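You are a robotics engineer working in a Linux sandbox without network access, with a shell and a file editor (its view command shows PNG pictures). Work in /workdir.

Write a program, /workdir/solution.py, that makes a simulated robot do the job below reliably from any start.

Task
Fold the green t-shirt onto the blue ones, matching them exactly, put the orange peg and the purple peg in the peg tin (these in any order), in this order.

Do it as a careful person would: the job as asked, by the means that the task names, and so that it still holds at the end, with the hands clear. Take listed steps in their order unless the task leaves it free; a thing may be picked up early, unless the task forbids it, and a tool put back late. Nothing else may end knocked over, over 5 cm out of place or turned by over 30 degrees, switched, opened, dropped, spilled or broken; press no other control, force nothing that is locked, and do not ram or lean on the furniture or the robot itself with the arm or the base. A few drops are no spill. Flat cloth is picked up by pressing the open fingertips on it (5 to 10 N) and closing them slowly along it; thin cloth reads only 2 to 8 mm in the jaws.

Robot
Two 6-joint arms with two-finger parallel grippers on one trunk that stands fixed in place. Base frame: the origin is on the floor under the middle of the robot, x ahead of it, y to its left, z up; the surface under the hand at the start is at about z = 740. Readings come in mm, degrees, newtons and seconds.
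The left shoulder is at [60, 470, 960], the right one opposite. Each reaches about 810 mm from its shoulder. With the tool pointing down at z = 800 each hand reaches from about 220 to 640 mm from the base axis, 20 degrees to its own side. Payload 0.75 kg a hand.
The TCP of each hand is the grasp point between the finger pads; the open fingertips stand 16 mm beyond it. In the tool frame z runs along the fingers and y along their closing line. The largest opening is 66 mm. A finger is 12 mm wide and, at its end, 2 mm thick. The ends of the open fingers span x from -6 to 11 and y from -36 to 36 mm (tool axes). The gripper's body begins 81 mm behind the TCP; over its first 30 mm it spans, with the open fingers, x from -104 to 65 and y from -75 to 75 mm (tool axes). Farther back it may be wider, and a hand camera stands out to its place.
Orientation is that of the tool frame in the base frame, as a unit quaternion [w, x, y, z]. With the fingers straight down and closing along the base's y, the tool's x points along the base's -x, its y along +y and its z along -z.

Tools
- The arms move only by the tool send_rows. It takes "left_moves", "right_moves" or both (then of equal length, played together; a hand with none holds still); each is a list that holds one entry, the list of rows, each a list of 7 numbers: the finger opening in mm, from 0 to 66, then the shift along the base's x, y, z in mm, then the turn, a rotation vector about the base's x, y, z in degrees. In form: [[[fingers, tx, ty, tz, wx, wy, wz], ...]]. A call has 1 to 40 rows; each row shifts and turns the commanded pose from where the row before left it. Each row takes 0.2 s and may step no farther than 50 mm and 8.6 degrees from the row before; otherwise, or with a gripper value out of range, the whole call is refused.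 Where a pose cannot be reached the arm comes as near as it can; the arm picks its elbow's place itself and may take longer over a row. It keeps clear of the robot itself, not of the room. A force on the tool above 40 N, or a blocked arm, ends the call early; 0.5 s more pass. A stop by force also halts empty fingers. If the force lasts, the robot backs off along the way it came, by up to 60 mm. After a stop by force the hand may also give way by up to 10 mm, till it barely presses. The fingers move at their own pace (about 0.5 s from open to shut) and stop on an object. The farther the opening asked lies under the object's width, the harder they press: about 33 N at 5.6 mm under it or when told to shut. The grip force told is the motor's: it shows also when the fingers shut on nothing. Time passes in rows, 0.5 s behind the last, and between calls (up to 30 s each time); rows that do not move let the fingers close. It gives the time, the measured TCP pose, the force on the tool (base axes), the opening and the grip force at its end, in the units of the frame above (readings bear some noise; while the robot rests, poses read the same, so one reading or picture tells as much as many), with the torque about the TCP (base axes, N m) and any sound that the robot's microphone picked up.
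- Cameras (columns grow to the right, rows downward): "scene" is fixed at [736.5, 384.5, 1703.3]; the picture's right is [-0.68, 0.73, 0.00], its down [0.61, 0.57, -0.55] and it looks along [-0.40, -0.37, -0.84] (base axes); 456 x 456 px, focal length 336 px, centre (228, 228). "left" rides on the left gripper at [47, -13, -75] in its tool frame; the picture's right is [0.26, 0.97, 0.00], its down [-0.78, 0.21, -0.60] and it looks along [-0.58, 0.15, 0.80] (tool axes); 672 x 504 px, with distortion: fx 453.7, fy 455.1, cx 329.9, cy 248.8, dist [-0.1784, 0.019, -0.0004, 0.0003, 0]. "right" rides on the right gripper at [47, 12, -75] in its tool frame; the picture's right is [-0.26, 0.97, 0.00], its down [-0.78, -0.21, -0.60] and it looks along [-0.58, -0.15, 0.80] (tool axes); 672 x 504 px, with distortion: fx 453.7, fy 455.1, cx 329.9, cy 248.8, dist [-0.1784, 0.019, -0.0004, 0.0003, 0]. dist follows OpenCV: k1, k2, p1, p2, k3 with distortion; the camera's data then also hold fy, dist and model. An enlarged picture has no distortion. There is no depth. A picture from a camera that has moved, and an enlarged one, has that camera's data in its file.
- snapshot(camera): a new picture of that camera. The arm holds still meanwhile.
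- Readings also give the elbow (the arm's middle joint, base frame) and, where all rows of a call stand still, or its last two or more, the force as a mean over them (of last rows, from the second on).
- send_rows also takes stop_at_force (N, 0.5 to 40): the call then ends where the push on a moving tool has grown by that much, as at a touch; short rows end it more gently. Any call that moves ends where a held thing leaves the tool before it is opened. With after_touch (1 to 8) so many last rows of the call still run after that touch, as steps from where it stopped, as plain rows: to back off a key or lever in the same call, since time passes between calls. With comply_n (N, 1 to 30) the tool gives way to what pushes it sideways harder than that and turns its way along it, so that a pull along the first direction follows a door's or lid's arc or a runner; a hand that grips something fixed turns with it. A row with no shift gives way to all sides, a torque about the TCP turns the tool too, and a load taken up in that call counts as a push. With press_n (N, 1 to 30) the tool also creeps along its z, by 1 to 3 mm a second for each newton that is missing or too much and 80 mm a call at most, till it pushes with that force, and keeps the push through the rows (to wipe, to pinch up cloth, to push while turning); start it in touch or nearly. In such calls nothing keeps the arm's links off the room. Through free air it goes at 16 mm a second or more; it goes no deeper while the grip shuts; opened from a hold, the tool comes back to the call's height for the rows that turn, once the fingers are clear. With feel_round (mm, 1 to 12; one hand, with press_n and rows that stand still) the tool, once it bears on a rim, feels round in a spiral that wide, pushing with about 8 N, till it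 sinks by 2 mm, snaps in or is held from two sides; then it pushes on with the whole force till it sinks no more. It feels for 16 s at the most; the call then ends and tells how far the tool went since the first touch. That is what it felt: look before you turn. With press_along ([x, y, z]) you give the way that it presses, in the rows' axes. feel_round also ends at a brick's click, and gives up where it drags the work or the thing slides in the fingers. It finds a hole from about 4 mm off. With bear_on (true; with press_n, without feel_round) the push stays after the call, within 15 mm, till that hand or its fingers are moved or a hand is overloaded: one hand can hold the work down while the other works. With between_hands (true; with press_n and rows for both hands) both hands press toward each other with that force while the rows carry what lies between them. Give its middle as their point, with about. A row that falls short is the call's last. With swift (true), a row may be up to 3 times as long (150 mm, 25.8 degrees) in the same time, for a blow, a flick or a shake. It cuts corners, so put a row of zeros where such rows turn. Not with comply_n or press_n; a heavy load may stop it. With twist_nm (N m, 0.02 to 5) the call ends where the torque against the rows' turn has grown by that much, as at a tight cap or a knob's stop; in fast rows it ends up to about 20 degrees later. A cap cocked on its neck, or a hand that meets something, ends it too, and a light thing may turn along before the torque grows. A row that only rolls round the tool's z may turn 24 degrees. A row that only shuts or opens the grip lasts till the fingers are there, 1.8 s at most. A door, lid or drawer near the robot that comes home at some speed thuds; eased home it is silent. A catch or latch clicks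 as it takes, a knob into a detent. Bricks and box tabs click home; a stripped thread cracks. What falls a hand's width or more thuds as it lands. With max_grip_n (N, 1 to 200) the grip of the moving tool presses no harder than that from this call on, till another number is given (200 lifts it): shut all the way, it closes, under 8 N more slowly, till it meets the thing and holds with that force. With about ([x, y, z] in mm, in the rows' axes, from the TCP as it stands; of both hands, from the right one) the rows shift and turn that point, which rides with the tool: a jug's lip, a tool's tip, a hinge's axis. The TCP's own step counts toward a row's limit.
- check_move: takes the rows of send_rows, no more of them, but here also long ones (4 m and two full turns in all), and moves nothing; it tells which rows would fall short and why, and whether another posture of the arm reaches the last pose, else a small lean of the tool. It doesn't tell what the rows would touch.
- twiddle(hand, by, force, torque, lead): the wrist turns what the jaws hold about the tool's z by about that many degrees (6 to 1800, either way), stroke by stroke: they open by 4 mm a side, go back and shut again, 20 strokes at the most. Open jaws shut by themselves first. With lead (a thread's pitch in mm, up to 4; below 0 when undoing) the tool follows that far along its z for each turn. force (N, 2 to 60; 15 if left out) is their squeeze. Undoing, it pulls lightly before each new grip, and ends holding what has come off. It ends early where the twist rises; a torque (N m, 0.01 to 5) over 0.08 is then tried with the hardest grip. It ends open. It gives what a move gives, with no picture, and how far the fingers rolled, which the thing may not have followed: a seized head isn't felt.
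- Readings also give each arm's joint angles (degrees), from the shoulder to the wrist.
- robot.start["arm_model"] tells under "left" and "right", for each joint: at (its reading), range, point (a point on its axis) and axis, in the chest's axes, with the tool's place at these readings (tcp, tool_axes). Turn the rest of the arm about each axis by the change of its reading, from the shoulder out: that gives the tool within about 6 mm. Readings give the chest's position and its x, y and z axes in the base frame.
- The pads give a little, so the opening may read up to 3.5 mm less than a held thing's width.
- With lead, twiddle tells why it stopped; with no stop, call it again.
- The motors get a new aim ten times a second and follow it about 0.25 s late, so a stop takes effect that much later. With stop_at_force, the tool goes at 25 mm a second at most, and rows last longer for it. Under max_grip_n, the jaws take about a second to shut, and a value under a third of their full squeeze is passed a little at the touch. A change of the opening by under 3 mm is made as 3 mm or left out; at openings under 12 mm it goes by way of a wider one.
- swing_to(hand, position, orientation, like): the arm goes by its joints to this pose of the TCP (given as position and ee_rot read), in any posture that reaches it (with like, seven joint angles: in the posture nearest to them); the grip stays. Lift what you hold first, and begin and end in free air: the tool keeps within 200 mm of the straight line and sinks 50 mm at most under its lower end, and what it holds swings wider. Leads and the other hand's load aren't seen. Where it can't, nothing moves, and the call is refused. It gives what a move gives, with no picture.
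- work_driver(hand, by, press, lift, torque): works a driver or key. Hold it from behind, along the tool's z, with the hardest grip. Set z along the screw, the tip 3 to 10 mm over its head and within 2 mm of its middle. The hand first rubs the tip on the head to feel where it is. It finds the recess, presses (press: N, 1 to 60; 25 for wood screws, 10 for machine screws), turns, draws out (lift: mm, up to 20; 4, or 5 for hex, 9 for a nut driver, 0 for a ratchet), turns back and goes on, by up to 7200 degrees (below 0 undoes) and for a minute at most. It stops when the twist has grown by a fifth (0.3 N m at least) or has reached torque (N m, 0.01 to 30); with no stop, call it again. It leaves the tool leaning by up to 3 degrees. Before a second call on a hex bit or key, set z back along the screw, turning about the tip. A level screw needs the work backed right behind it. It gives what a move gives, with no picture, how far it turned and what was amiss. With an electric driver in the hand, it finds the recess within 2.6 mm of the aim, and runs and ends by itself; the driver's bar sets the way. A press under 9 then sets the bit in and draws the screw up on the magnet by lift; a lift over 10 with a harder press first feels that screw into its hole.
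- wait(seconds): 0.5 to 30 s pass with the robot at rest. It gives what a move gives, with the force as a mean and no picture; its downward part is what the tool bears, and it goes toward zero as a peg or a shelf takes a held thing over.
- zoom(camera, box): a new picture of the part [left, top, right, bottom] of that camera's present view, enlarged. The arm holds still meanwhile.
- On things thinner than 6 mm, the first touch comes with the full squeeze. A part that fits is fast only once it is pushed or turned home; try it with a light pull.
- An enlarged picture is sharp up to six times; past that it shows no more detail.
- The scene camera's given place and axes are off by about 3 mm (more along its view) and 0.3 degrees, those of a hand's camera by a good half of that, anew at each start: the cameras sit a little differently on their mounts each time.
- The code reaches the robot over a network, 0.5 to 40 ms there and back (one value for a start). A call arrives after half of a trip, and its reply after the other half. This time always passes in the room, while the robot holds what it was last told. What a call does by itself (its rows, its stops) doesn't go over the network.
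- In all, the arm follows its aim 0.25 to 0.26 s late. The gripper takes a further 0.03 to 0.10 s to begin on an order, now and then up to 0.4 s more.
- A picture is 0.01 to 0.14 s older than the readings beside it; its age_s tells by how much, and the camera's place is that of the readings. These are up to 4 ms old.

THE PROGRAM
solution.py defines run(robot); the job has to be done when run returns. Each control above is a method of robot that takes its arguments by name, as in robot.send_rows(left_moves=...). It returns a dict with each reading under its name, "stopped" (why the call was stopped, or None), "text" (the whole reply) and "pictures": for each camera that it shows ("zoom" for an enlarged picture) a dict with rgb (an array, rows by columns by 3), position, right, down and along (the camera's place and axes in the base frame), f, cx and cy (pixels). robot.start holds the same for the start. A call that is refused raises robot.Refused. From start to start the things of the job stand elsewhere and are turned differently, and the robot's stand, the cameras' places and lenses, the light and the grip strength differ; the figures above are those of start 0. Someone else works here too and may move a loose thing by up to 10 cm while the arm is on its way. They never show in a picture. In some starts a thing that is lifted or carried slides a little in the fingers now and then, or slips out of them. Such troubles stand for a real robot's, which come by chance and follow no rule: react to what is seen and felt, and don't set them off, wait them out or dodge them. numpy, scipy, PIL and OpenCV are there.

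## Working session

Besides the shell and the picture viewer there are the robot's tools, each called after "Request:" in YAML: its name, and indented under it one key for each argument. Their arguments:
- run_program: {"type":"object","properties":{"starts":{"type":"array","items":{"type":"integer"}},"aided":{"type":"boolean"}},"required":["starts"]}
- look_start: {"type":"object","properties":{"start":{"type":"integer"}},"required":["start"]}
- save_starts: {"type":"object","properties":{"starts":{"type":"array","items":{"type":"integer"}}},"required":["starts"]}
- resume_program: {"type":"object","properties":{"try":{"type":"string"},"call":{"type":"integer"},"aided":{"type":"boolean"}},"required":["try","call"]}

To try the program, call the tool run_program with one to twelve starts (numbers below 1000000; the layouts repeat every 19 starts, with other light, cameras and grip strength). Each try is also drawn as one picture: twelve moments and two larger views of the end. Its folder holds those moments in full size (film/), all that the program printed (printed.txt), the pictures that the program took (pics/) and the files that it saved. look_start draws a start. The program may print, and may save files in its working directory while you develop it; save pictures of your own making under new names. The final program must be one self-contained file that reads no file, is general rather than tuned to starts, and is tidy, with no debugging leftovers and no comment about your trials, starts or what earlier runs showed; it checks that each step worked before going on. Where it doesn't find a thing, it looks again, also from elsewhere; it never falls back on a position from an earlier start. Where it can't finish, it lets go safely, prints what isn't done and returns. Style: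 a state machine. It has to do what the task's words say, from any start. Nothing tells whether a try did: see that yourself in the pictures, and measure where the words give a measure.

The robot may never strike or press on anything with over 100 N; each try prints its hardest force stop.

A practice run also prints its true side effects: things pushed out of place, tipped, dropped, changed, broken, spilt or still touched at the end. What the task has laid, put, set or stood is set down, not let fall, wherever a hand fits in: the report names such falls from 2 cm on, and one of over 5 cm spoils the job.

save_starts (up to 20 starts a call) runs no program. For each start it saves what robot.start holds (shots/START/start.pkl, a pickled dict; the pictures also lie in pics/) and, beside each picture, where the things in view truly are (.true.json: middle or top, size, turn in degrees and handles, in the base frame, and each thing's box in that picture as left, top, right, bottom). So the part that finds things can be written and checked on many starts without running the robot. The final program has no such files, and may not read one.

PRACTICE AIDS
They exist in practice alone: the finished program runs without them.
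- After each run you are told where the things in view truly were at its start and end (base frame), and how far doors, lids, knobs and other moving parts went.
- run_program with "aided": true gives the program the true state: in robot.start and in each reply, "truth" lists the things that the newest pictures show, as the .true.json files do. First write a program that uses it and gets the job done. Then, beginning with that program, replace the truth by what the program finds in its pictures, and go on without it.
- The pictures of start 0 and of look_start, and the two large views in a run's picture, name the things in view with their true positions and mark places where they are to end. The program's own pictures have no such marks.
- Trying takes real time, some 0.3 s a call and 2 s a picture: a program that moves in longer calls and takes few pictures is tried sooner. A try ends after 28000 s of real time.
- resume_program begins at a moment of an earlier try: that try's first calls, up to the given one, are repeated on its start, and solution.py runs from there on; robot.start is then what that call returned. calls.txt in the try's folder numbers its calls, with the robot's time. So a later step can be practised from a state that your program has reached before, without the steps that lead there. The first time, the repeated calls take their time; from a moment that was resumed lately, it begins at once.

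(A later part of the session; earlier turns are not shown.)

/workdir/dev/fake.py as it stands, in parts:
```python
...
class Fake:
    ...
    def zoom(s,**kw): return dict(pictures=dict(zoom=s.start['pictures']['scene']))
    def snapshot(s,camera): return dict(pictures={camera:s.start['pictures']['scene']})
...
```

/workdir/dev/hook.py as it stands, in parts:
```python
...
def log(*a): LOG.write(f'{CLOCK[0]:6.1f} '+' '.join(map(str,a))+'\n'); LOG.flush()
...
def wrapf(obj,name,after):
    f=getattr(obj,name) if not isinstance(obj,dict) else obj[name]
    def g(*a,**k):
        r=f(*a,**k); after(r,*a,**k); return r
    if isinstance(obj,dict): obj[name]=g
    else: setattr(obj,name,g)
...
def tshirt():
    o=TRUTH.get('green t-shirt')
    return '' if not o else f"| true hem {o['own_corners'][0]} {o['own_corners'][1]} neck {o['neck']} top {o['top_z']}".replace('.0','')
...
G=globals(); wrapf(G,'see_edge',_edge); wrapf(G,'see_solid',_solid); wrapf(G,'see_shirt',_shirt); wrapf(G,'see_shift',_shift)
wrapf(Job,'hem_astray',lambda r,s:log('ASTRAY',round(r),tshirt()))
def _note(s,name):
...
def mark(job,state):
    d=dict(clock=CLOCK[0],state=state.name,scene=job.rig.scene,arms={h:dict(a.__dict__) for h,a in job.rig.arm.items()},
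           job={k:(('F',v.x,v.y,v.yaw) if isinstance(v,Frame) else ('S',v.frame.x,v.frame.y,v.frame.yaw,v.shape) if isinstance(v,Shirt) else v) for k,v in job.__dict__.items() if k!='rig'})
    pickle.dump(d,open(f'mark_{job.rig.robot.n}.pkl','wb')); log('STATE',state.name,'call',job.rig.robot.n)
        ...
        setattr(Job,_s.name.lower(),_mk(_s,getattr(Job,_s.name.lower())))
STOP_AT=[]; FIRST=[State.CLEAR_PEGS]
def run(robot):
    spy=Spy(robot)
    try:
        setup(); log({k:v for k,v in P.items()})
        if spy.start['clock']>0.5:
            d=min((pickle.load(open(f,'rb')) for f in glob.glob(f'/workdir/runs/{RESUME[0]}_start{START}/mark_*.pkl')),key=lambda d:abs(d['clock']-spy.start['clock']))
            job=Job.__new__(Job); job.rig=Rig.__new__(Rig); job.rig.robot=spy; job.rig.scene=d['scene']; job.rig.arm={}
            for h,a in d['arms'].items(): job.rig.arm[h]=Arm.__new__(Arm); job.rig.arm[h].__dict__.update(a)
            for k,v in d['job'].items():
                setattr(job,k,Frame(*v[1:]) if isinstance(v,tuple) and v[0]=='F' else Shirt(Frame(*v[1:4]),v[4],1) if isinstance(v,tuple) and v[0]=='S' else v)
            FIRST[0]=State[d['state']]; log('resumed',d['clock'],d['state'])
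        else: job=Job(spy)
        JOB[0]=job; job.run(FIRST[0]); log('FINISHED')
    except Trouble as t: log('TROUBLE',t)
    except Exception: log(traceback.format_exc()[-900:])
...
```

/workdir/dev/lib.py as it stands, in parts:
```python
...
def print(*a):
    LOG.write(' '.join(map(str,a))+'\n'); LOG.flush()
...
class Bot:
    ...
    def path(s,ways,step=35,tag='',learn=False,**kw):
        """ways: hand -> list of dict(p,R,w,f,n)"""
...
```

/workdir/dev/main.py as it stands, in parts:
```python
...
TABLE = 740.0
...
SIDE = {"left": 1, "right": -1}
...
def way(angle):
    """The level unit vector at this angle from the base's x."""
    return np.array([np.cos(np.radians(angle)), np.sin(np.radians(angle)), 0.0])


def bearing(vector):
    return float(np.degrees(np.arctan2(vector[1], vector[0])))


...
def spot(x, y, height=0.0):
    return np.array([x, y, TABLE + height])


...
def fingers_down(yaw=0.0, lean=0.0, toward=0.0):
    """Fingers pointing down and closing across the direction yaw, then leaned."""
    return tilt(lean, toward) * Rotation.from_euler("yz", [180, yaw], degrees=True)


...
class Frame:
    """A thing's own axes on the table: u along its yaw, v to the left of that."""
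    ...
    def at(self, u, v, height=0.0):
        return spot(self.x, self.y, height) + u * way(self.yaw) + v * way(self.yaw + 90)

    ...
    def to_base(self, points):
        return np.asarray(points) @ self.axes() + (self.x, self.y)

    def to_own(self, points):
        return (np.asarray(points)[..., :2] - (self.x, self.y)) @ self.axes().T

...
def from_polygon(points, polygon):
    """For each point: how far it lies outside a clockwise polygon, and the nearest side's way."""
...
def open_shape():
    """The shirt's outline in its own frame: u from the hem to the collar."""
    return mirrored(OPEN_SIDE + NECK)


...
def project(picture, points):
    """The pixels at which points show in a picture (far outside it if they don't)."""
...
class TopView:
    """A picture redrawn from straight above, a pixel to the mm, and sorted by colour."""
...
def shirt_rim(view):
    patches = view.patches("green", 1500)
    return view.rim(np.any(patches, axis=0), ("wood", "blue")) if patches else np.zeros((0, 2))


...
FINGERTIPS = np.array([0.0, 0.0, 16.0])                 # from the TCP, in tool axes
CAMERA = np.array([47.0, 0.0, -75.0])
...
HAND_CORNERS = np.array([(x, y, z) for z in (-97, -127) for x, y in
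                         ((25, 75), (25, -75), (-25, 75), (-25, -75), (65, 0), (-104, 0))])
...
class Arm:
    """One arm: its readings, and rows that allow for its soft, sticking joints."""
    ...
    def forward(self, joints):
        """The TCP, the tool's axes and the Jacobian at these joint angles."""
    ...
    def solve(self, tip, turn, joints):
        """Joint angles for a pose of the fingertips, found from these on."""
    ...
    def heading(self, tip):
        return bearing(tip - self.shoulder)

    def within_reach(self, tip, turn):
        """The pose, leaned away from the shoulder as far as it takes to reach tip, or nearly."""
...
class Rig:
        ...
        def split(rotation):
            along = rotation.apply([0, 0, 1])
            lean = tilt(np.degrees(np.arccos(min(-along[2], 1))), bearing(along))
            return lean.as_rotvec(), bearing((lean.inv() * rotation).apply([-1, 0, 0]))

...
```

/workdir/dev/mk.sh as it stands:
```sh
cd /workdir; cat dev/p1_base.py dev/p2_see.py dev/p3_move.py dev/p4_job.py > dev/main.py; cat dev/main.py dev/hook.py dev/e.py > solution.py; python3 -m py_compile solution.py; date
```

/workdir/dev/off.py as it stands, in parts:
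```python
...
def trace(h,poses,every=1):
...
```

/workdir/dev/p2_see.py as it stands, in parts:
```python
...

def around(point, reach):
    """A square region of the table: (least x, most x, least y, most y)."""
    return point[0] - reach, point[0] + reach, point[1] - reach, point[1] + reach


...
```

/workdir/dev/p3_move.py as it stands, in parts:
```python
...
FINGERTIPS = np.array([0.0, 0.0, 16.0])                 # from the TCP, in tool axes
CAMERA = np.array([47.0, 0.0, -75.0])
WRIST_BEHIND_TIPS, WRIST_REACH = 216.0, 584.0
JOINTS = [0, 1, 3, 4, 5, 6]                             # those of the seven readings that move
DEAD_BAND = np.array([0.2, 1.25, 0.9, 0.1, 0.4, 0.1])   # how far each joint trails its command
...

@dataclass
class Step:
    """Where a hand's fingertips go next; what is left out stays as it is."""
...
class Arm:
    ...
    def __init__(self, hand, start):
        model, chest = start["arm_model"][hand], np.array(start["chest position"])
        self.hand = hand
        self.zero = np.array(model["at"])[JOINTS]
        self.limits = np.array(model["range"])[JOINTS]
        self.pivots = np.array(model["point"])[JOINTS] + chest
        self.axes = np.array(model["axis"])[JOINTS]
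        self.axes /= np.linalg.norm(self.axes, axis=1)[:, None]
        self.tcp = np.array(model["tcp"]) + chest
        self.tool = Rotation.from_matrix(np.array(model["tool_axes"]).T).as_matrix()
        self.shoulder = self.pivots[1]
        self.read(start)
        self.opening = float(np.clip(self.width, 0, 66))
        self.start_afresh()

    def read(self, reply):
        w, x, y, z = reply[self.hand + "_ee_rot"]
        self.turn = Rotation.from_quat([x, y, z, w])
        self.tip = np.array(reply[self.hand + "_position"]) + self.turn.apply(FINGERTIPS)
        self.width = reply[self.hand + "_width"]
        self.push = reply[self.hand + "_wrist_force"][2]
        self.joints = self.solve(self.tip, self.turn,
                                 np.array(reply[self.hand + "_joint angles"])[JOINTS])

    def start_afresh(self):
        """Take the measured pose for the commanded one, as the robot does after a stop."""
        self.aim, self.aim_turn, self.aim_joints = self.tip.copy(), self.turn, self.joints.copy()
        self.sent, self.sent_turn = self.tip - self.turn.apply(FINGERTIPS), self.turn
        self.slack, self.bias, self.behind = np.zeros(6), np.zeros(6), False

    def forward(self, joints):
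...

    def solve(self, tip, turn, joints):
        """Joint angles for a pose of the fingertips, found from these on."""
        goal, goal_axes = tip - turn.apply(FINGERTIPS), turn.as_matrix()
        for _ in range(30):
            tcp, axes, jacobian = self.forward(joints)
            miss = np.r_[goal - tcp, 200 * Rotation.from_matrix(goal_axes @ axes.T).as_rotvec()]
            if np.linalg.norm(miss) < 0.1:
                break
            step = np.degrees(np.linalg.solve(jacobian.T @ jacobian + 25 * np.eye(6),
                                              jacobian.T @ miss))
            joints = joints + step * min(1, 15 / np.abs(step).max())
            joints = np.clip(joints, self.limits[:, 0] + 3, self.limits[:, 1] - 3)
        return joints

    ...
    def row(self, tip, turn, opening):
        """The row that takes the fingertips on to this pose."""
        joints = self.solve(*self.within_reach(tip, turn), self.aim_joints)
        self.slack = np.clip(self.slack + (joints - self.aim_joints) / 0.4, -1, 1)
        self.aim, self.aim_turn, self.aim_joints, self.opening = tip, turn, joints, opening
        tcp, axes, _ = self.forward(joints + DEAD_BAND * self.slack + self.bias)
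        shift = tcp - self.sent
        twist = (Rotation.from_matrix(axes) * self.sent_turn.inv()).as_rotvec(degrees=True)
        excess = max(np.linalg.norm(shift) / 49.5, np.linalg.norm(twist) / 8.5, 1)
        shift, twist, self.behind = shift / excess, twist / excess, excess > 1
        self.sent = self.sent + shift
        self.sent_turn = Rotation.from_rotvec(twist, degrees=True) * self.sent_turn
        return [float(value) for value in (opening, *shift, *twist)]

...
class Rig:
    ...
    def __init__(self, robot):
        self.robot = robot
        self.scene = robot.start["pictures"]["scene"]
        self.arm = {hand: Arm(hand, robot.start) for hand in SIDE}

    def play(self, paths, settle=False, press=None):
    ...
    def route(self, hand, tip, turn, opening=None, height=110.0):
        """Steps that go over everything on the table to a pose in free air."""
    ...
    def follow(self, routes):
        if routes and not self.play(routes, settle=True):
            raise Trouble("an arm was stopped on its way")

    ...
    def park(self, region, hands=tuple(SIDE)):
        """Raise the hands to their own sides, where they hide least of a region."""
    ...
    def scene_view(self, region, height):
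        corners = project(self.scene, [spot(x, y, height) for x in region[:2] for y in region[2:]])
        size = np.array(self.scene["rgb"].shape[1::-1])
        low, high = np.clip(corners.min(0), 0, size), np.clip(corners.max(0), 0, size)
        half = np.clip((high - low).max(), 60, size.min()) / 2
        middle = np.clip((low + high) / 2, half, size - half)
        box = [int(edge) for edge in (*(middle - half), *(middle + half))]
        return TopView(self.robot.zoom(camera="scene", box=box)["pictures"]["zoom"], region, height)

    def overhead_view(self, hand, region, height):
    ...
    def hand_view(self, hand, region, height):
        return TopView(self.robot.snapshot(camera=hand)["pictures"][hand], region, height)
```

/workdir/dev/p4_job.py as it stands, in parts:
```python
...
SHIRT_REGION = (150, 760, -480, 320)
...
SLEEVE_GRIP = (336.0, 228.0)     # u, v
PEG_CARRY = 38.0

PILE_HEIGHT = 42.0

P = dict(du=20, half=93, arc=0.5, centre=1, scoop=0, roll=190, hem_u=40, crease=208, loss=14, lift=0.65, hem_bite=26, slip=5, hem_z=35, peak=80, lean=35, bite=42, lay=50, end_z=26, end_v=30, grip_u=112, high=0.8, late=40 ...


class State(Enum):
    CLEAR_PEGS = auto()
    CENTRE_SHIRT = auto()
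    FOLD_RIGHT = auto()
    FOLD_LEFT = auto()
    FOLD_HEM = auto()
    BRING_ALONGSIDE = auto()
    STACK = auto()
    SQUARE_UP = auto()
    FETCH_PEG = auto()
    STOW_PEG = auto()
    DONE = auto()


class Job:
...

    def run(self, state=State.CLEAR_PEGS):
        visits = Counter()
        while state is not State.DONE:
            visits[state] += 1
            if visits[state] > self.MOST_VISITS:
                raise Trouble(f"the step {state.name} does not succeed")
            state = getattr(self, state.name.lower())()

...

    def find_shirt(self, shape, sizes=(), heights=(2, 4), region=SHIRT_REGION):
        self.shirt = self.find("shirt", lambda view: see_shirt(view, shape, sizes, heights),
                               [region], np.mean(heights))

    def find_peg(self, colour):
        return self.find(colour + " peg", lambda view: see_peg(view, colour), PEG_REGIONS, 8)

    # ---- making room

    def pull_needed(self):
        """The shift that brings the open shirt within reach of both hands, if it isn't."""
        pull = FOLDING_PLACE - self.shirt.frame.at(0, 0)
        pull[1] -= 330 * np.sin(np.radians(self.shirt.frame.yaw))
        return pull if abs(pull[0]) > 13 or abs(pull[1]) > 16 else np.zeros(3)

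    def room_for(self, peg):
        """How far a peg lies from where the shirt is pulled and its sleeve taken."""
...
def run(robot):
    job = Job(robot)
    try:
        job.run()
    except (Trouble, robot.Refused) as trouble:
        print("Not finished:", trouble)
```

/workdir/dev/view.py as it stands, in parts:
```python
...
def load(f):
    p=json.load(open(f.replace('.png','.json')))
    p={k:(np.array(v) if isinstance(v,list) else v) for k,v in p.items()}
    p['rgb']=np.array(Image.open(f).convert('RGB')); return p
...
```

```bash
cd /workdir; cat > dev/cal.py <<'E'
import sys,pickle,glob,re; sys.path.insert(0,'/workdir/dev')
from main import *
np.set_printoptions(precision=1,suppress=True,linewidth=200)
TRUE={172:((193,-187),(193,146),(627,-20)),191:((193,-187),(193,146),(627,-20)),175:((231,-237),(232,96),(666,-70)),176:((181,-287),(182,46),(616,-120)),180:((214,-217),(203,116),(643,-36)),174:((182,-257),(189,76),(620,-99))}
def get(s):
    try: return pickle.load(open(f'/tmp/cal_{s}.pkl','rb'))
    except Exception: pass
    D=pickle.load(open(f'/workdir/runs/028_start{s}/probe.pkl','rb')); a,b,n=map(np.array,TRUE[s]); m=(a+b)/2
    fr=Frame(*m,bearing(n-m)); out=[]
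    for d in D['data']:
        p=d['pic']; v=TopView(p,(100,760,-480,320),3); q=shirt_rim(v); q=np.c_[q,np.full(len(q),743.)]-p['position']
        q=q[np.linalg.norm(q,axis=1)<520]; q=q[q[:,2]/np.linalg.norm(q,axis=1)<-.4]
        q=np.random.default_rng(0).permutation(q)[:80]
        out.append(dict(hand=d['hand'],joints=d['joints'],slack=d['slack'],eye=np.array(p['position']),rays=q))
    st={k:v for k,v in D['start'].items() if k!='pictures'}
    R=(out,(fr.x,fr.y,fr.yaw),st,D['shirt']); pickle.dump(R,open(f'/tmp/cal_{s}.pkl','wb')); return R
def hits(arm,d,dq,cam=np.zeros(6)):
    t0,A0,_=arm.forward(d['joints']); t1,A1,_=arm.forward(d['joints']+dq)
    eye=t1+A1@(A0.T@(d['eye']-t0)+cam[:3]); r=d['rays']@A0@Rotation.from_rotvec(cam[3:],degrees=True).as_matrix().T@A1.T
    return eye+r*((743-eye[2])/r[:,2])[:,None], np.linalg.norm(r,axis=1)**2/-r[:,2]
def grav(arm,q):
    t,A,J=arm.forward(q); J2=arm.forward(q)[2]
    w=t-A[:,2]*70
    return -(J[2]+np.cross(J[3:].T/200,w-t)[:,2])/500
if __name__=='__main__':
  for s in TRUE:
    data,fr,st,sc=get(s); out=Frame(*fr).to_base(open_shape()); print(s,'scene err',np.array(sc)-fr)
    for h in SIDE:
        arm=Arm(h,st); D=[d for d in data if d['hand']==h and len(d['rays'])>20]; G=[grav(arm,d['joints']) for d in D]
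        def res(x,mode):
            o=[]
            for d,g in zip(D,G):
                dq=x[:6]+(x[12:18]*np.tanh(g*30) if mode>0 else 0)+(x[18:24]*g if mode>1 else 0)+(x[24:30]*d['slack'] if mode>2 else 0)
                p,w=hits(arm,d,dq,x[6:12]); o.append(from_polygon(p,out)[0]*250/np.maximum(w,250))
            return o
        x=np.zeros(30); line=f'  {h:5s} n={len(D)} raw {np.mean([np.median(np.abs(o)) for o in res(x,0)]):.1f}'
        for mode in range(4):
            f=lambda x:np.r_[np.concatenate(res(x,mode)),x[:6]*.5,x[6:9]*2,x[9:12]*20,x[12:]*1.5]
            for sc_ in ((15,4,2) if mode==0 else (2,)): x=least_squares(f,x,loss='soft_l1',f_scale=sc_,max_nfev=15).x
            e=[np.median(np.abs(o)) for o in res(x,mode)]
            line+=f'\n      m{mode} {np.mean(e):.1f}/{np.max(e):.1f} off {x[:6]}'+(f' back {x[12:18]}' if mode else f' cam {x[6:12]}')+(f' sag {x[18:24]}' if mode>1 else '')+(f' sl {x[24:]}' if mode>2 else '')
        print(line,flush=True)
E
time python3 dev/cal.py; nproc
```

```text
172 scene err [-3.1  3.7 -0.6]
  left  n=14 raw 5.5
      m0 0.5/0.9 off [-0.7 -0.1 -0.1  2.1  0.1 -0.7] cam [ 0.6 -2.1  0.5  0.3  0.1  0. ]
      m1 0.5/0.8 off [-0.6 -0.1 -0.1  2.   0.1 -0.6] back [-0.  -0.  -0.  -0.1 -0.  -0. ]
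      m2 0.5/0.7 off [-0.6 -0.5 -0.6  2.  -0.1 -0.6] back [ 0.  -0.1 -0.1 -0.2 -0.1 -0. ] sag [ 0.   0.3  1.3  0.3 -0.8 -0. ]
      m3 0.4/0.6 off [-0.6 -0.3 -0.9  2.  -0.3 -0.5] back [-0.  -0.  -0.1 -0.2 -0.1 -0. ] sag [-0.   0.3  2.   0.3 -0.6 -0. ] sl [-0.2 -0.   0.  -0.   0.  -0.2]
  right n=16 raw 9.7
      m0 0.7/1.4 off [ 0.1  1.3 -1.7 -2.4  2.9  5. ] cam [-0.6  2.4  3.4  0.1  0.1 -0. ]
      m1 0.7/1.4 off [ 0.1  1.2 -1.6 -2.4  2.9  5. ] back [ 0.   0.1 -0.2 -0.1 -0.  -0. ]
      m2 0.7/1.3 off [ 0.2  2.2 -2.3 -2.4  3.   5. ] back [ 0.   0.2 -0.2 -0.1 -0.2 -0. ] sag [-0.  -0.8  1.  -0.6  0.8 -0. ]
      m3 0.6/1.1 off [ 0.3  1.7 -2.7 -2.5  3.1  5. ] back [ 0.   0.2 -0.3  0.1 -0.  -0. ] sag [ 0.  -0.4  1.4 -0.9  0.6 -0. ] sl [-0.1  0.   0.1  0.   0.   0.1]
191 scene err [-0.2  4.4 -0.3]
  left  n=16 raw 4.7
      m0 0.5/0.7 off [-0.7 -0.3  0.1  2.   0.1 -0.6] cam [-0.5  0.9  1.2 -0.1  0.1 -0. ]
      m1 0.5/0.9 off [-0.7 -0.1  0.1  2.   0.1 -0.6] back [ 0.  -0.   0.  -0.1 -0.   0. ]
      m2 0.4/0.7 off [-0.7 -0.9 -0.1  2.  -0.2 -0.6] back [ 0.  -0.1 -0.  -0.3 -0.1  0. ] sag [ 0.   0.4  1.2  2.1 -0.1  0. ]
      m3 0.4/0.7 off [-0.7 -0.7 -0.4  2.  -0.3 -0.6] back [-0.  -0.1 -0.  -0.3 -0.2  0. ] sag [ 0.   0.4  1.7  1.8 -0.3  0. ] sl [-0.1 -0.  -0.   0.  -0.1 -0.2]
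  right n=16 raw 10.7
      m0 1.5/3.3 off [ 0.2 -0.  -0.5 -2.5  2.6  5. ] cam [ 2.6  1.9 -2.8  0.3 -0.1 -0. ]
      m1 1.4/3.0 off [ 0.1  0.3 -0.6 -2.4  2.5  4.8] back [ 0.   0.  -0.1 -0.3 -0.3  0. ]
      m2 1.4/3.7 off [ 0.1  0.2 -1.2 -2.4  2.3  4.8] back [-0.   0.  -0.1 -0.7 -0.3  0. ] sag [-0.  -0.2  1.8  2.8 -1.8  0. ]
      m3 1.8/5.3 off [-0.1  0.6 -0.3 -2.1  1.5  4.8] back [-0.   0.1 -0.  -1.3 -0.   0. ] sag [ 0.  -0.7  1.5  5.6 -9.6  0. ] sl [-0.2 -0.2 -0.5 -0.2 -0.2 -0.3]
175 scene err [ 1.  -2.2 -0. ]
  left  n=16 raw 7.4
      m0 0.6/1.4 off [-1.3  0.  -0.7  3.1  2.  -0.9] cam [-0.   2.3  2.1 -0.1  0.  -0. ]
      m1 0.6/1.6 off [-1.2  0.2 -0.7  3.   2.  -0.9] back [ 0.   0.  -0.1 -0.2  0.   0. ]
      m2 0.6/1.4 off [-1.2  0.2 -1.   3.   2.  -0.9] back [ 0.   0.  -0.1 -0.3  0.1  0. ] sag [-0.  -0.2  0.7  1.  -1.4 -0. ]
      m3 0.6/2.5 off [-1.2  0.4 -1.   2.9  1.9 -0.8] back [ 0.   0.  -0.1 -0.2 -0.   0. ] sag [ 0.  -0.3  0.8  0.3 -0.8  0. ] sl [ 0.1  0.  -0.1  0.1  0.  -0.2]
  right n=16 raw 7.3
      m0 1.2/6.2 off [ 1.3 -0.8  1.6 -2.9 -2.7 -2. ] cam [ 1.4  7.2  1.1  0.5 -0.8 -0. ]
      m1 1.1/6.2 off [ 1.2 -0.6  1.3 -2.8 -2.5 -2.1] back [-0.  -0.1  0.1  0.1 -0.2  0.1]
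      m2 1.2/6.2 off [ 1.2 -2.9  1.1 -2.7 -3.4 -2.3] back [-0.  -0.3  0.1 -0.2 -0.3  0. ] sag [-0.   1.2  2.9  3.3  0.6 -0. ]
      m3 1.2/6.1 off [ 1.2 -2.4  1.  -2.8 -3.6 -2.5] back [-0.  -0.2  0.1 -0.2 -0.3  0. ] sag [ 0.   0.5  3.6  2.6 -0.2  0. ] sl [-0.   0.1 -0.1  0.  -0.1  0.3]
176 scene err [-6.2 -4.4  0.4]
  left  n=16 raw 7.3
      m0 0.5/1.2 off [-0.6 -0.1  0.1  2.2 -0.8 -0.3] cam [ 2.7 -1.2 -2.8 -0.1 -0.2  0. ]
      m1 0.5/1.3 off [-0.6 -0.   0.1  2.3 -0.8 -0.4] back [-0.  -0.   0.  -0.  -0.2  0. ]
      m2 0.5/1.1 off [-0.6 -0.8  0.6  2.3 -0.9 -0.4] back [-0.  -0.1  0.1 -0.1 -0.1  0. ] sag [ 0.   0.5 -0.5  0.9  0.4 -0. ]
      m3 0.5/1.0 off [-0.7 -0.5 -0.2  2.3 -0.9 -0.5] back [-0.  -0.1 -0.  -0.1 -0.2  0. ] sag [ 0.  -0.   1.3  1.2 -0.1  0. ] sl [-0.   0.2  0.   0.  -0.   0.1]
  right n=16 raw 12.5
      m0 1.0/1.9 off [ 1.8  0.3  0.  -5.  -1.2 -2. ] cam [ 0.6  0.4 -1.8 -0.  -0.1 -0. ]
      m1 1.0/1.8 off [ 1.8  0.1  0.  -5.  -1.1 -2. ] back [-0.   0.   0.   0.1  0.   0. ]
      m2 1.0/2.2 off [ 1.9 -1.   0.4 -5.  -1.4 -2. ] back [ 0.  -0.1  0.  -0.   0.   0. ] sag [-0.   0.7  0.2  1.4  0.8  0. ]
      m3 0.9/1.6 off [ 1.9 -0.8  0.1 -5.  -1.6 -2.2] back [-0.  -0.1  0.  -0.1  0.   0. ] sag [-0.   0.6  0.9  1.8  0.8  0. ] sl [-0.1  0.  -0.   0.1 -0.1  0.2]
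180 scene err [ 2.6 -2.   0.2]
  left  n=15 raw 3.7
      m0 0.8/1.6 off [ 0.6 -0.3  0.5 -0.1 -1.9 -0.6] cam [ 0.8  0.3 -4.3 -0.2 -0.1 -0. ]
      m1 0.8/1.3 off [ 0.6 -0.3  0.4 -0.1 -1.8 -0.6] back [-0.  -0.   0.   0.  -0.2 -0.2]
      m2 0.6/1.3 off [ 0.6 -1.1  0.9  0.  -1.9 -0.6] back [ 0.  -0.1  0.1 -0.3 -0.1 -0.1] sag [ 0.   0.3 -0.3  4.   0.3 -0. ]
      m3 0.6/1.2 off [ 0.7  0.1 -0.8 -0.2 -1.9 -0.3] back [ 0.   0.  -0.1 -0.2 -0.3 -0.1] sag [ 0.  -1.2  2.9  3.8  0.8 -0. ] sl [ 0.   0.3 -0.   0.   0.  -0.1]
  right n=16 raw 6.3
      m0 1.0/3.2 off [-1.6  0.3 -0.6  3.2  1.5  0.1] cam [ 1.7  0.2  1.   0.1 -0.3 -0. ]
      m1 1.0/3.1 off [-1.6  0.4 -0.6  3.3  1.4  0.1] back [-0.   0.  -0.1 -0.1 -0.1 -0. ]
      m2 1.0/2.9 off [-1.6 -0.5 -0.   3.3  1.4  0. ] back [-0.  -0.  -0.  -0.2 -0.3 -0. ] sag [-0.   0.7 -0.7  0.9  3.  -0. ]
      m3 1.2/3.5 off [-1.6  0.1  0.2  3.2  1.2  0. ] back [ 0.   0.   0.  -0.3 -0.1  0. ] sag [-0.   0.2 -0.8  0.8 -0.7  0. ] sl [-0.1  0.  -0.2 -0.  -0.2 -0. ]
174 scene err [1.3 0.7 0.4]
  left  n=16 raw 6.7
      m0 1.4/10.9 off [ 1.1 -0.3  0.6 -2.7 -1.4  1. ] cam [ 4.1 -1.6 -1.3 -0.5 -0.7  0. ]
      m1 1.4/9.9 off [ 1.1 -0.3  0.5 -2.7 -1.5  0.9] back [ 0.  -0.   0.1 -0.1  0.2 -0.2]
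      m2 1.4/7.9 off [ 0.8  1.5 -0.8 -2.3 -1.4  0.7] back [ 0.   0.2 -0.1 -0.3  2.  -0.1] sag [ -0.   -1.8   1.9   2.3 -25.6  -0. ]
      m3 1.4/3.2 off [ 1.   1.6 -2.4 -2.9 -1.4 -0.2] back [-0.   0.2 -0.2 -0.3  3.6 -0.1] sag [ -0.   -1.8   4.5  -1.3 -46.   -0. ] sl [-0.1 -0.1  0.4 -0.6 -0.3  0.6]
  right n=16 raw 7.8
      m0 0.8/2.0 off [ 1.1  0.9 -1.1 -3.4  1.3  0.7] cam [ 4.  -1.1  0.6 -0.  -0.1  0. ]
      m1 0.8/2.3 off [ 1.2  0.7 -1.  -3.5  1.4  0.8] back [ 0.   0.1 -0.1 -0.   0.1 -0. ]
      m2 0.7/2.1 off [ 1.2  1.7 -1.4 -3.4  1.6  0.7] back [ 0.   0.2 -0.1 -0.2  0.1 -0. ] sag [-0.  -0.7 -0.   1.1  0.7 -0. ]
      m3 0.7/1.7 off [ 1.2  1.3 -0.9 -3.5  1.4  0.7] back [-0.   0.1 -0.1 -0.2  0.2  0. ] sag [-0.  -0.4 -0.5  1.4  0.6 -0. ] sl [-0.1 -0.1 -0.  -0.   0.   0.1]
2
real	1m10.647s
user	1m45.503s
sys	0m1.298s
```

```bash
cd /workdir
cat > dev/design.py <<'E'
"""linearised design of calibration poses"""
import sys,pickle; sys.path.insert(0,'/workdir/dev')
from main import *
np.set_printoptions(precision=1,suppress=True,linewidth=200)
st=pickle.load(open('/workdir/shots/1/start.pkl','rb')); arms={h:Arm(h,st) for h in SIDE}
MASK={}
for h in SIDE:
    im=st['pictures'][h]['rgb']; MASK[h]=cv2.dilate(np.uint8(im.max(2)<75),np.ones((21,21)))>0
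SIGHT=np.array([-0.36,0,0.93])
def pose(h,fr,u,v,roll,lean,toward,dist):
    a,s=arms[h],SIDE[h]; pt=fr.at(u,s*v); hd=a.heading(pt)
    turn=fingers_down(hd+s*roll,lean,hd+s*toward)
    return pt+turn.apply(FINGERTIPS-CAMERA-dist*SIGHT),turn
def ok(h,tip,turn):
    a=arms[h]; w=tip-turn.apply([0,0,216.])
    if not 330<np.linalg.norm(w-a.shoulder)<580 or w[0]<250: return None
    c=np.vstack([tip,tip+turn.apply(HAND_CORNERS)])
    if c[:,2].min()<TABLE+95 or c[:,0].min()<215 or (c[:,2].min()<TABLE+130 and c[:,0].min()<240): return None
    j=a.solve(tip,turn,a.joints); t,ax,_=a.forward(j)
    if np.linalg.norm(t+ax@FINGERTIPS-tip)>1 or abs(j[3])>80 or not 15<j[4]<118 or abs(j[5])>160: return None
    return j
def info(h,fr,j):
    """rows: d(normal gap)/d(6 offsets, 6 mount, 3 frame)"""
    a,s=arms[h],SIDE[h]; t,A,J=a.forward(j)
    out=fr.to_base(open_shape()); P=[];N=[]
    for p,q in zip(out,np.roll(out,-1,0)):
        n=max(int(np.linalg.norm(q-p)/10),1); w=(q-p)/np.linalg.norm(q-p); P+=list(np.linspace(p,q,n,endpoint=False)); N+=[(-w[1],w[0],0)]*n
    P=np.c_[P,np.full(len(P),743.)]; N=np.array(N)
    cam=dict(position=t+A@[47,-13*s,-75],right=A@[.26*s,.97,0],down=A@[-.78,.21*s,-.6],along=A@[-.58,.15*s,.8],f=454,cx=330,cy=249,dist=[-.1784,.019,0,0,0])
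    uv=project(cam,P); m=(uv[:,0]>5)&(uv[:,0]<666)&(uv[:,1]>5)&(uv[:,1]<498)&(P[:,0]>195)&(np.linalg.norm(P-cam['position'],axis=1)<480)
    m[m]&=~MASK[h][uv[m,1].astype(int),uv[m,0].astype(int)]; P,N=P[m],N[m]
    if len(P)<5: return np.zeros((15,15))
    r=P-cam['position']; M=N-np.outer((N*r).sum(1)/r[:,2],[0,0,1])
    cols=[(M*(J[:3,k]+np.cross(J[3:,k]/200,P-t))).sum(1)*np.pi/180 for k in range(6)]
    cols+=[M@A[:,k] for k in range(3)]+[(M*np.cross(A[:,k],r)).sum(1)*np.pi/180 for k in range(3)]
    cols+=[-N[:,0],-N[:,1],-(N*np.cross([0,0,1],P-fr.at(0,0))).sum(1)*np.pi/180]
    X=np.array(cols).T/2.5
    # each picture has own small pose noise
    B=X[:,:6]*.12; C=np.eye(len(X))+B@B.T
    return X.T@np.linalg.solve(C,X)
FR=[Frame(193,-20,0),Frame(231,-70,0),Frame(181,-120,0),Frame(250,-165,4),Frame(250,-10,-5),Frame(185,-165,-5)]
def keys(h):
    s=SIDE[h]; a=arms[h]; K=[(spot(545,s*230),fingers_down()),(spot(255,s*60),fingers_down(-12*s,5,-90*s)),(spot(575,s*55,35),fingers_down(178*s,48,-90*s)),(spot(415,s*55,130),fingers_down(83*s,80,-90*s))]
    if h=='right': K+=[(spot(330,-200),fingers_down(0,35,-90)),(spot(330,-560,60),fingers_down(0,50,90)),(spot(600,-420),fingers_down(-20))]
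    out=[]
    for tip,turn in K:
        j=a.joints
        if abs(tip[0]-575)<1: j=a.solve(spot(415,s*55,130),fingers_down(83*s,80,-90*s),j)
        out.append(a.forward(a.solve(*a.within_reach(tip,turn),j))[2][:3]*np.pi/180)
    return out
KEY={h:keys(h) for h in SIDE}
PRI=np.diag(np.r_[np.tile(np.r_[[1/2.5**2]*6,[1/2.**2]*3,[1/.2**2]*3],2),1/6**2,1/6**2,1/.4**2])
IX={'left':np.r_[0:12,24:27],'right':np.r_[12:27]}
def infos(c):
    o=[]
    for fr in FR:
        I=np.zeros((27,27))
        for h in SIDE:
            j=ok(h,*pose(h,fr,*c))
            if j is None: return None
            I[np.ix_(IX[h],IX[h])]+=info(h,fr,j)
        o.append(I)
    return np.array(o)
def cost(I):
    C=np.linalg.inv(I+PRI); return np.array([[np.sqrt(np.trace(J@c[np.ix_(IX[h][:6],IX[h][:6])]@J.T)) for h in SIDE for J in KEY[h]] for c in C])
if __name__=='__main__':
    rng=np.random.default_rng(0); C=[]
    import time; t=time.time()
    while time.time()-t<150:
        u,v=[(40,150),(260,170),(320,210),(400,130),(430,50),(200,150)][rng.integers(6)]
        c=(u,v,int(rng.choice(range(-135,136,45))),int(rng.choice([0,20,35,50,65])),int(rng.choice(range(-90,91,30))),int(rng.choice([240,300])))
        I=infos(c)
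        if I is not None: C.append((c,I))
    print(len(C)); pickle.dump(C,open('/tmp/cands.pkl','wb'))
    for n in (3,4,5):
        S=list(range(n))
        for it in range(3):
            for k in range(n):
                base=sum(C[i][1] for m,i in enumerate(S) if m!=k); S[k]=min(range(len(C)),key=lambda i:(cost(base+C[i][1])**2).mean())
        e=cost(sum(C[i][1] for i in S)); print(n,[C[i][0] for i in S]); print(e.mean(0),e.max())
E
python3 dev/design.py; python3 - <<'E'
import glob,re,numpy as np
R={}
for f in glob.glob('/workdir/runs/02[567]_*/log.txt'):
    prev=None
    for l in open(f):
        m=re.search(r'(\w+<\w+) ([lr]) tip=\[(.*?)\] e=\[(.*?)\] Fz=(-?\d+)',l)
        if not m: continue
        t=np.array(m[3].split(),float); e=np.array(m[4].split(),float); d=t[:2]-(60,470 if m[2]=='l' else -470); r=np.linalg.norm(d); d/=r
        if m[1].split('<')[0] in('touch_down','pinch','hover'): R.setdefault((m[1],'press' in l,m[2],int(r//100)),[]).append((e[:2]@d,e[1]*d[0]-e[0]*d[1],e[2],float(m[5])))
for k in sorted(R):
    if len(R[k])>5: print(k,len(R[k]),np.mean(R[k],0).round(1),np.std(R[k],0).round(1))
E
```

```text
972
3 [(260, 170, 90, 35, -60, 300), (320, 210, -45, 35, 60, 240), (320, 210, -45, 35, -60, 300)]
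[3.3 3.4 3.5 3.6 3.7 3.6 4.1 3.6 3.2 2.9 3.7] 4.536993678387963
4 [(260, 170, 135, 50, -60, 240), (400, 130, 45, 35, 30, 300), (320, 210, -135, 50, 60, 240), (320, 210, -45, 35, -60, 300)]
[2.6 2.6 2.8 2.8 3.  2.9 3.4 3.  2.6 2.4 3. ] 4.156444900958191
5 [(320, 210, -135, 50, 60, 240), (320, 210, -45, 35, 60, 240), (400, 130, 45, 35, -30, 240), (40, 150, 45, 50, -90, 300), (320, 210, -45, 35, -60, 300)]
[2.4 2.5 2.5 2.6 2.6 2.5 2.9 2.6 2.3 2.1 2.6] 3.125209305448269
('hover<pinch', False, 'l', 3) 6 [-4.2 -2.2 -2.7  1.7] [2.9 0.8 1.5 0.7]
('hover<pinch', False, 'l', 4) 32 [-0.5 -2.  -1.8  1.9] [1.4 1.  1.1 0.5]
('hover<pinch', False, 'l', 5) 36 [-5.  -1.2 -5.9  1.4] [3.4 2.2 2.9 0.7]
('hover<pinch', False, 'r', 3) 20 [-1.2  1.5 -2.3  1.9] [2.3 1.1 1.1 0.4]
('hover<pinch', False, 'r', 4) 49 [-1.3  1.8 -2.6  1.8] [1.7 1.3 1.2 0.5]
('hover<pinch', False, 'r', 5) 35 [-4.2  1.  -4.9  1.5] [2.5 2.2 2.1 0.7]
('pinch<fold_hem', True, 'l', 4) 32 [9.  2.7 3.4 9. ] [1.1 1.  0.6 1. ]
('pinch<fold_hem', True, 'r', 4) 32 [ 9.  -3.2  3.3  8.9] [1.6 1.2 0.6 1. ]
('pinch<fold_side', True, 'l', 5) 36 [7.3 2.5 4.5 7.5] [2.1 1.7 0.7 0.7]
('pinch<fold_side', True, 'r', 3) 6 [ 7.5 -2.2  2.2  9.5] [1.1 0.2 0.4 1. ]
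('pinch<fold_side', True, 'r', 5) 36 [ 7.  -2.4  3.8  7.2] [1.7 2.  0.9 1. ]
('pinch<stack', False, 'r', 3) 12 [ 8.1  1.1  6.9 11.1] [1.6 1.2 2.5 6.3]
('pinch<stack', False, 'r', 4) 12 [6.4 0.2 5.5 4. ] [2.7 1.5 3.5 3.3]
('pinch<stack', True, 'r', 3) 7 [12.3  1.5  1.9  9.4] [1.5 0.8 0.3 1. ]
('touch_down<bring_alongside', False, 'r', 3) 11 [ 2.4  0.  -5.5  2.1] [2.6 1.5 1.7 0.7]
('touch_down<bring_alongside', False, 'r', 6) 30 [-0.9  1.4 -2.1  3.4] [3.2 1.6 3.6 1.6]
('touch_down<bring_alongside', True, 'r', 3) 11 [ 3.8 -0.   3.4 16.1] [3.  1.5 1.1 1.9]
('touch_down<bring_alongside', True, 'r', 6) 30 [1.6 1.4 8.9 7.9] [3.4 1.6 2.  1.2]
('touch_down<centre_shirt', False, 'l', 5) 25 [-5.8 -2.6 -4.5  4.7] [2.3 1.4 1.1 3. ]
('touch_down<centre_shirt', False, 'l', 6) 10 [-3.4 -1.7 -2.1  5.7] [2.1 2.5 1.8 4. ]
('touch_down<centre_shirt', True, 'l', 5) 25 [-4.6 -2.4  6.7  9.2] [2.7 1.5 1.5 1.4]
('touch_down<centre_shirt', True, 'l', 6) 10 [-2.2 -1.6  7.6  8.2] [2.9 2.4 1.6 0.9]
('touch_down<pick_peg', False, 'l', 3) 7 [1.8 0.5 0.1 1.9] [3.9 1.  1.  0.3]
('touch_down<pick_peg', True, 'l', 3) 7 [1.3 0.5 0.1 2.1] [4.2 1.2 0.3 1.6]
('touch_down<pinch', False, 'l', 3) 6 [ 0.1 -0.3 -0.3  1.7] [4.5 1.7 1.6 0.5]
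('touch_down<pinch', False, 'l', 4) 32 [2.9 0.6 0.4 1.9] [3.  1.2 1.9 0.5]
('touch_down<pinch', False, 'l', 5) 36 [ 0.3  0.1 -0.5  2. ] [3.3 1.6 2.5 0.7]
('touch_down<pinch', False, 'r', 3) 19 [ 1.3 -0.9 -1.2  2. ] [3.2 1.  1.6 1. ]
('touch_down<pinch', False, 'r', 4) 49 [ 3.7 -0.8  0.5  2. ] [4.2 1.3 2.2 0.7]
('touch_down<pinch', False, 'r', 5) 36 [-0.4 -0.  -0.3  1.7] [1.7 1.5 1.3 0.7]
('touch_down<pinch', True, 'l', 3) 6 [ 1.7 -0.4  3.  12.8] [4.6 1.7 0.8 2.3]
('touch_down<pinch', True, 'l', 4) 32 [ 3.5  0.5  5.7 14.2] [3.3 1.1 1.2 2.5]
('touch_down<pinch', True, 'l', 5) 36 [2.1 0.1 5.9 9.4] [3.1 1.7 1.3 1.6]
('touch_down<pinch', True, 'r', 3) 18 [ 2.1 -0.5  2.5 11.4] [3.3 1.1 0.8 2.3]
('touch_down<pinch', True, 'r', 4) 50 [ 4.5 -0.6  4.4 11.9] [4.3 1.4 1.5 3.1]
('touch_down<pinch', True, 'r', 5) 36 [ 1.3  0.1  6.8 10.6] [2.  1.4 1.3 1.3]
('touch_down<set_peg', False, 'l', 3) 10 [-3.2  1.8 -0.8  1.9] [0.6 0.7 1.3 0.5]
('touch_down<set_peg', True, 'l', 3) 10 [-3.3  1.7  0.5  4.7] [0.9 0.6 0.7 3.1]
```

```bash
cd /workdir; python3 - <<'E'
import re
s=open('dev/design.py').read()
s=s.replace("            j=ok(h,*pose(h,fr,*c))\n","            tip,turn=pose(h,fr,*c)\n            if (SIDE[h]*fr.to_own(np.array([tip,tip-turn.apply([0,0,216.])]))[:,1]).min()<150: return None\n            j=ok(h,tip,turn)\n")
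s=s.replace("int(rng.choice([240,300]))","270").replace("time.time()-t<150","time.time()-t<100").replace("for n in (3,4,5)","for n in (4,5)").replace("(400,130),(430,50),(200,150)","(400,150),(360,180),(200,170)")
open('dev/design.py','w').write(s)
E
python3 dev/design.py
```

```text
656
4 [(320, 210, -45, 35, -60, 270), (40, 150, 0, 50, -90, 270), (360, 180, 45, 20, 0, 270), (360, 180, -45, 20, 30, 270)]
[3.3 3.6 3.5 3.9 3.4 3.4 3.8 3.7 3.2 2.9 3.4] 4.141159675237551
5 [(40, 150, 0, 50, -90, 270), (360, 180, 45, 50, -60, 270), (360, 180, -45, 20, 30, 270), (260, 170, -90, 35, -60, 270), (360, 180, 45, 20, 0, 270)]
[2.9 3.1 2.9 3.2 3.  3.1 3.2 3.1 2.8 2.6 3. ] 3.471061401148962
```

```bash
cd /workdir; python3 - <<'E'
s=open('dev/p3_move.py').read()
s=s.replace('''        self.shoulder = self.pivots[1]
        self.read(start)''','''        self.shoulder = self.pivots[1]
        self.offsets = np.zeros(6)  # true joint angles less their readings
        self.read(start)''')
s=s.replace('''        self.turn = Rotation.from_quat([x, y, z, w])
        self.tip = np.array(reply[self.hand + "_position"]) + self.turn.apply(FINGERTIPS)
        self.width = reply[self.hand + "_width"]
        self.push = reply[self.hand + "_wrist_force"][2]
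        self.joints = self.solve(self.tip, self.turn,
                                 np.array(reply[self.hand + "_joint angles"])[JOINTS])
''','''        turn = Rotation.from_quat([x, y, z, w])
        tip = np.array(reply[self.hand + "_position"]) + turn.apply(FINGERTIPS)
        self.joints = self.offsets + self.solve(tip, turn, np.array(reply[self.hand + "_joint angles"])[JOINTS])
        self.tip, self.turn = self.pose(self.joints)
        self.width = reply[self.hand + "_width"]
        self.push = reply[self.hand + "_wrist_force"][2]
''')
s=s.replace('''        self.sent, self.sent_turn = self.tip - self.turn.apply(FINGERTIPS), self.turn
        self.slack, self.bias, self.behind = np.zeros(6), np.zeros(6), False
''','''        self.sent, axes, _ = self.forward(self.joints - self.offsets)
        self.sent_turn = Rotation.from_matrix(axes)
        self.slack, self.bias, self.behind = np.zeros(6), np.zeros(6), False

    def allow_for(self, offsets):
        change, self.offsets = offsets - self.offsets, offsets
        self.joints, self.aim_joints = self.joints + change, self.aim_joints + change
        self.tip, self.turn = self.pose(self.joints)
        self.aim, self.aim_turn = self.pose(self.aim_joints)
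''')
s=s.replace('''    def solve(self, tip, turn, joints):''','''    def pose(self, joints):
        tcp, axes, _ = self.forward(joints)
        return tcp + axes @ FINGERTIPS, Rotation.from_matrix(axes)

    def camera_error(self, eye, readings, offsets):
        """The shift and turn from where the hand's camera is read to be to where it is."""
        (read_tip, read_turn), (tip, turn) = self.pose(readings), self.pose(readings + offsets)
        turn = turn * read_turn.inv()
        return tip + turn.apply(eye - read_tip) - eye, turn

    def solve(self, tip, turn, joints):''')
s=s.replace("self.forward(joints + DEAD_BAND * self.slack + self.bias)","self.forward(joints - self.offsets + DEAD_BAND * self.slack + self.bias)")
s=s.replace('''        self.scene = robot.start["pictures"]["scene"]
''','''        self.scene = robot.start["pictures"]["scene"]
        self.scene_error = np.zeros(3), Rotation.identity()
''')
s=s.replace('''        return TopView(self.robot.zoom(camera="scene", box=box)["pictures"]["zoom"], region, height)
''','''        picture = self.robot.zoom(camera="scene", box=box)["pictures"]["zoom"]
        return TopView(corrected(picture, *self.scene_error), region, height)
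''')
s=s.replace('''        return TopView(self.robot.snapshot(camera=hand)["pictures"][hand], region, height)
''','''        arm, picture = self.arm[hand], self.robot.snapshot(camera=hand)["pictures"][hand]
        error = arm.camera_error(np.array(picture["position"]), arm.joints - arm.offsets, arm.offsets)
        return TopView(corrected(picture, *error), region, height)

    def calibrate(self, sightings, frame):
        """Find the joints' offsets and the scene camera's error that make all sightings of the
        open shirt agree, and allow for them from now on. False if they cannot be made to agree."""
        def split(values):
            return (dict(zip(SIDE, values[:12].reshape(2, 6))),
                    (values[12:15], Rotation.from_rotvec(values[15:18], degrees=True)))

        def gaps(values):
            offsets, scene_error = split(values)
            outline = Frame(*values[18:] + (frame.x, frame.y, frame.yaw)).to_base(open_shape())
            for hand, readings, eye, rays in sightings:
                shift, turn = self.arm[hand].camera_error(eye, readings, offsets[hand]) if hand else scene_error
                turned = turn.apply(rays)
                points = eye + shift + turned * (rays[:, 2:] - shift[2]) / turned[:, 2:]
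                yield from_polygon(points, outline)[0]

        usual = np.repeat([2.5, 4, 0.3, 10], [12, 3, 3, 3])
        values = np.zeros(len(usual))
        for loss, scale in (("soft_l1", 6), ("cauchy", 3)):
            values = least_squares(lambda v: np.r_[np.concatenate(list(gaps(v))) / 2, 2 * v / usual], values,
                                   loss=loss, f_scale=scale, x_scale=usual, max_nfev=15).x
        if np.mean([np.mean(np.abs(own) < 4) > 0.7 for own in gaps(values)]) < 0.8:
            return False
        offsets, self.scene_error = split(values)
        for hand, arm in self.arm.items():
            arm.allow_for(offsets[hand])
        return True
''')
open('dev/p3_move.py','w').write(s)

s=open('dev/p2_see.py').read()
s=s.replace('''def around(point, reach):''','''def corrected(picture, shift, turn):
    """The picture with its camera's place and axes put right."""
    axes = {name: turn.apply(np.array(picture[name], float)) for name in ("right", "down", "along")}
    return {**picture, **axes, "position": picture["position"] + shift}


def around(point, reach):''')
s=s.replace('''@dataclass
class Shirt:''','''def rays_to_rim(view, most):
    """Rays from the camera to points on the shirt's rim, leaving out those seen at a slant."""
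    rim = shirt_rim(view)
    rays = np.c_[rim, np.full(len(rim), view.z)] - view.eye
    rays = rays[np.linalg.norm(rays, axis=1) < -2 * rays[:, 2]]
    return np.random.default_rng(0).permutation(rays)[:most]


@dataclass
class Shirt:''')
open('dev/p2_see.py','w').write(s)

s=open('dev/p4_job.py').read()
s=s.replace('''class State(Enum):
''','''class State(Enum):
    CALIBRATE = auto()
''')
s=s.replace("def run(self, state=State.CLEAR_PEGS)","def run(self, state=State.CALIBRATE)")
s=s.replace('''PEG_CARRY = 38.0
''','''PEG_CARRY = 38.0
# Looks at the open shirt: at which (u, v), with what roll and lean of the hand, leaning which way.
CALIBRATION_LOOKS = ((260, 170, -90, 35, -60), (360, 180, -45, 20, 30), (40, 150, 0, 50, -90),
                     (360, 180, 45, 20, 0), (360, 180, 45, 50, -60))
''')
s=s.replace('''    # ---- making room
''','''    def calibrate(self):
        """Learn how the arms' readings and the scene camera are off, from looks at the open shirt."""
        self.find_shirt(open_shape)
        frame, sightings = self.shirt.frame, []
        for u, v, roll, lean, toward in CALIBRATION_LOOKS:
            routes = {}
            for hand, side in SIDE.items():
                point = frame.at(u, side * v)
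                heading = self.rig.arm[hand].heading(point)
                turn = fingers_down(heading + side * roll, lean, heading + side * toward)
                tip = point + turn.apply(FINGERTIPS - CAMERA - 270 * CLEAR_SIGHT)
                routes[hand] = self.rig.route(hand, tip, turn, opening=66)
            self.rig.follow(routes)
            for hand, arm in self.rig.arm.items():
                view = self.rig.hand_view(hand, SHIRT_REGION, 3)
                sightings.append((hand, arm.joints, view.eye, rays_to_rim(view, 60)))
        self.rig.park(SHIRT_REGION)
        view = self.rig.scene_view(SHIRT_REGION, 3)
        sightings.append((None, None, view.eye, rays_to_rim(view, 120)))
        self.find_shirt(open_shape)
        undisturbed = np.linalg.norm(self.shirt.outline() - frame.to_base(self.shirt.shape), axis=1).max() < 6
        if undisturbed and self.rig.calibrate([s for s in sightings if len(s[-1]) > 20], frame):
            return State.CLEAR_PEGS
        return State.CALIBRATE

    # ---- making room
''')
open('dev/p4_job.py','w').write(s)
s=open('dev/p3_move.py').read()
s=s.replace('''CAMERA = np.array([47.0, 0.0, -75.0])
''','''CAMERA = np.array([47.0, 0.0, -75.0])
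CLEAR_SIGHT = np.array([-0.36, 0.0, 0.93])              # the camera's line of sight past the fingers
''')
open('dev/p3_move.py','w').write(s)
s=open('dev/hook.py').read()
s=s.replace("FIRST=[State.CLEAR_PEGS]","FIRST=[State.CALIBRATE]")
s=s.replace("wrapf(Job,'hem_astray',lambda r,s:log('ASTRAY',round(r),tshirt()))","wrapf(Rig,'calibrate',lambda r,s,si,f:log('CAL',r,[len(x[-1]) for x in si],*[np.array2string(a,precision=1) for a in (s.arm['left'].offsets,s.arm['right'].offsets,s.scene_error[0],s.scene_error[1].as_rotvec(degrees=True)*10)]))")
s=s.replace("scene=job.rig.scene,","scene=job.rig.scene,serr=job.rig.scene_error,").replace("job.rig.scene=d['scene'];","job.rig.scene=d['scene']; job.rig.scene_error=d['serr'];")
open('dev/hook.py','w').write(s)
E
grep -n "hem_astray" -n dev/p4_job.py
```

```text
261:        astray = self.hem_astray() * way(frame.yaw + 90) * P["centre"]
274:    def hem_astray(self):
```

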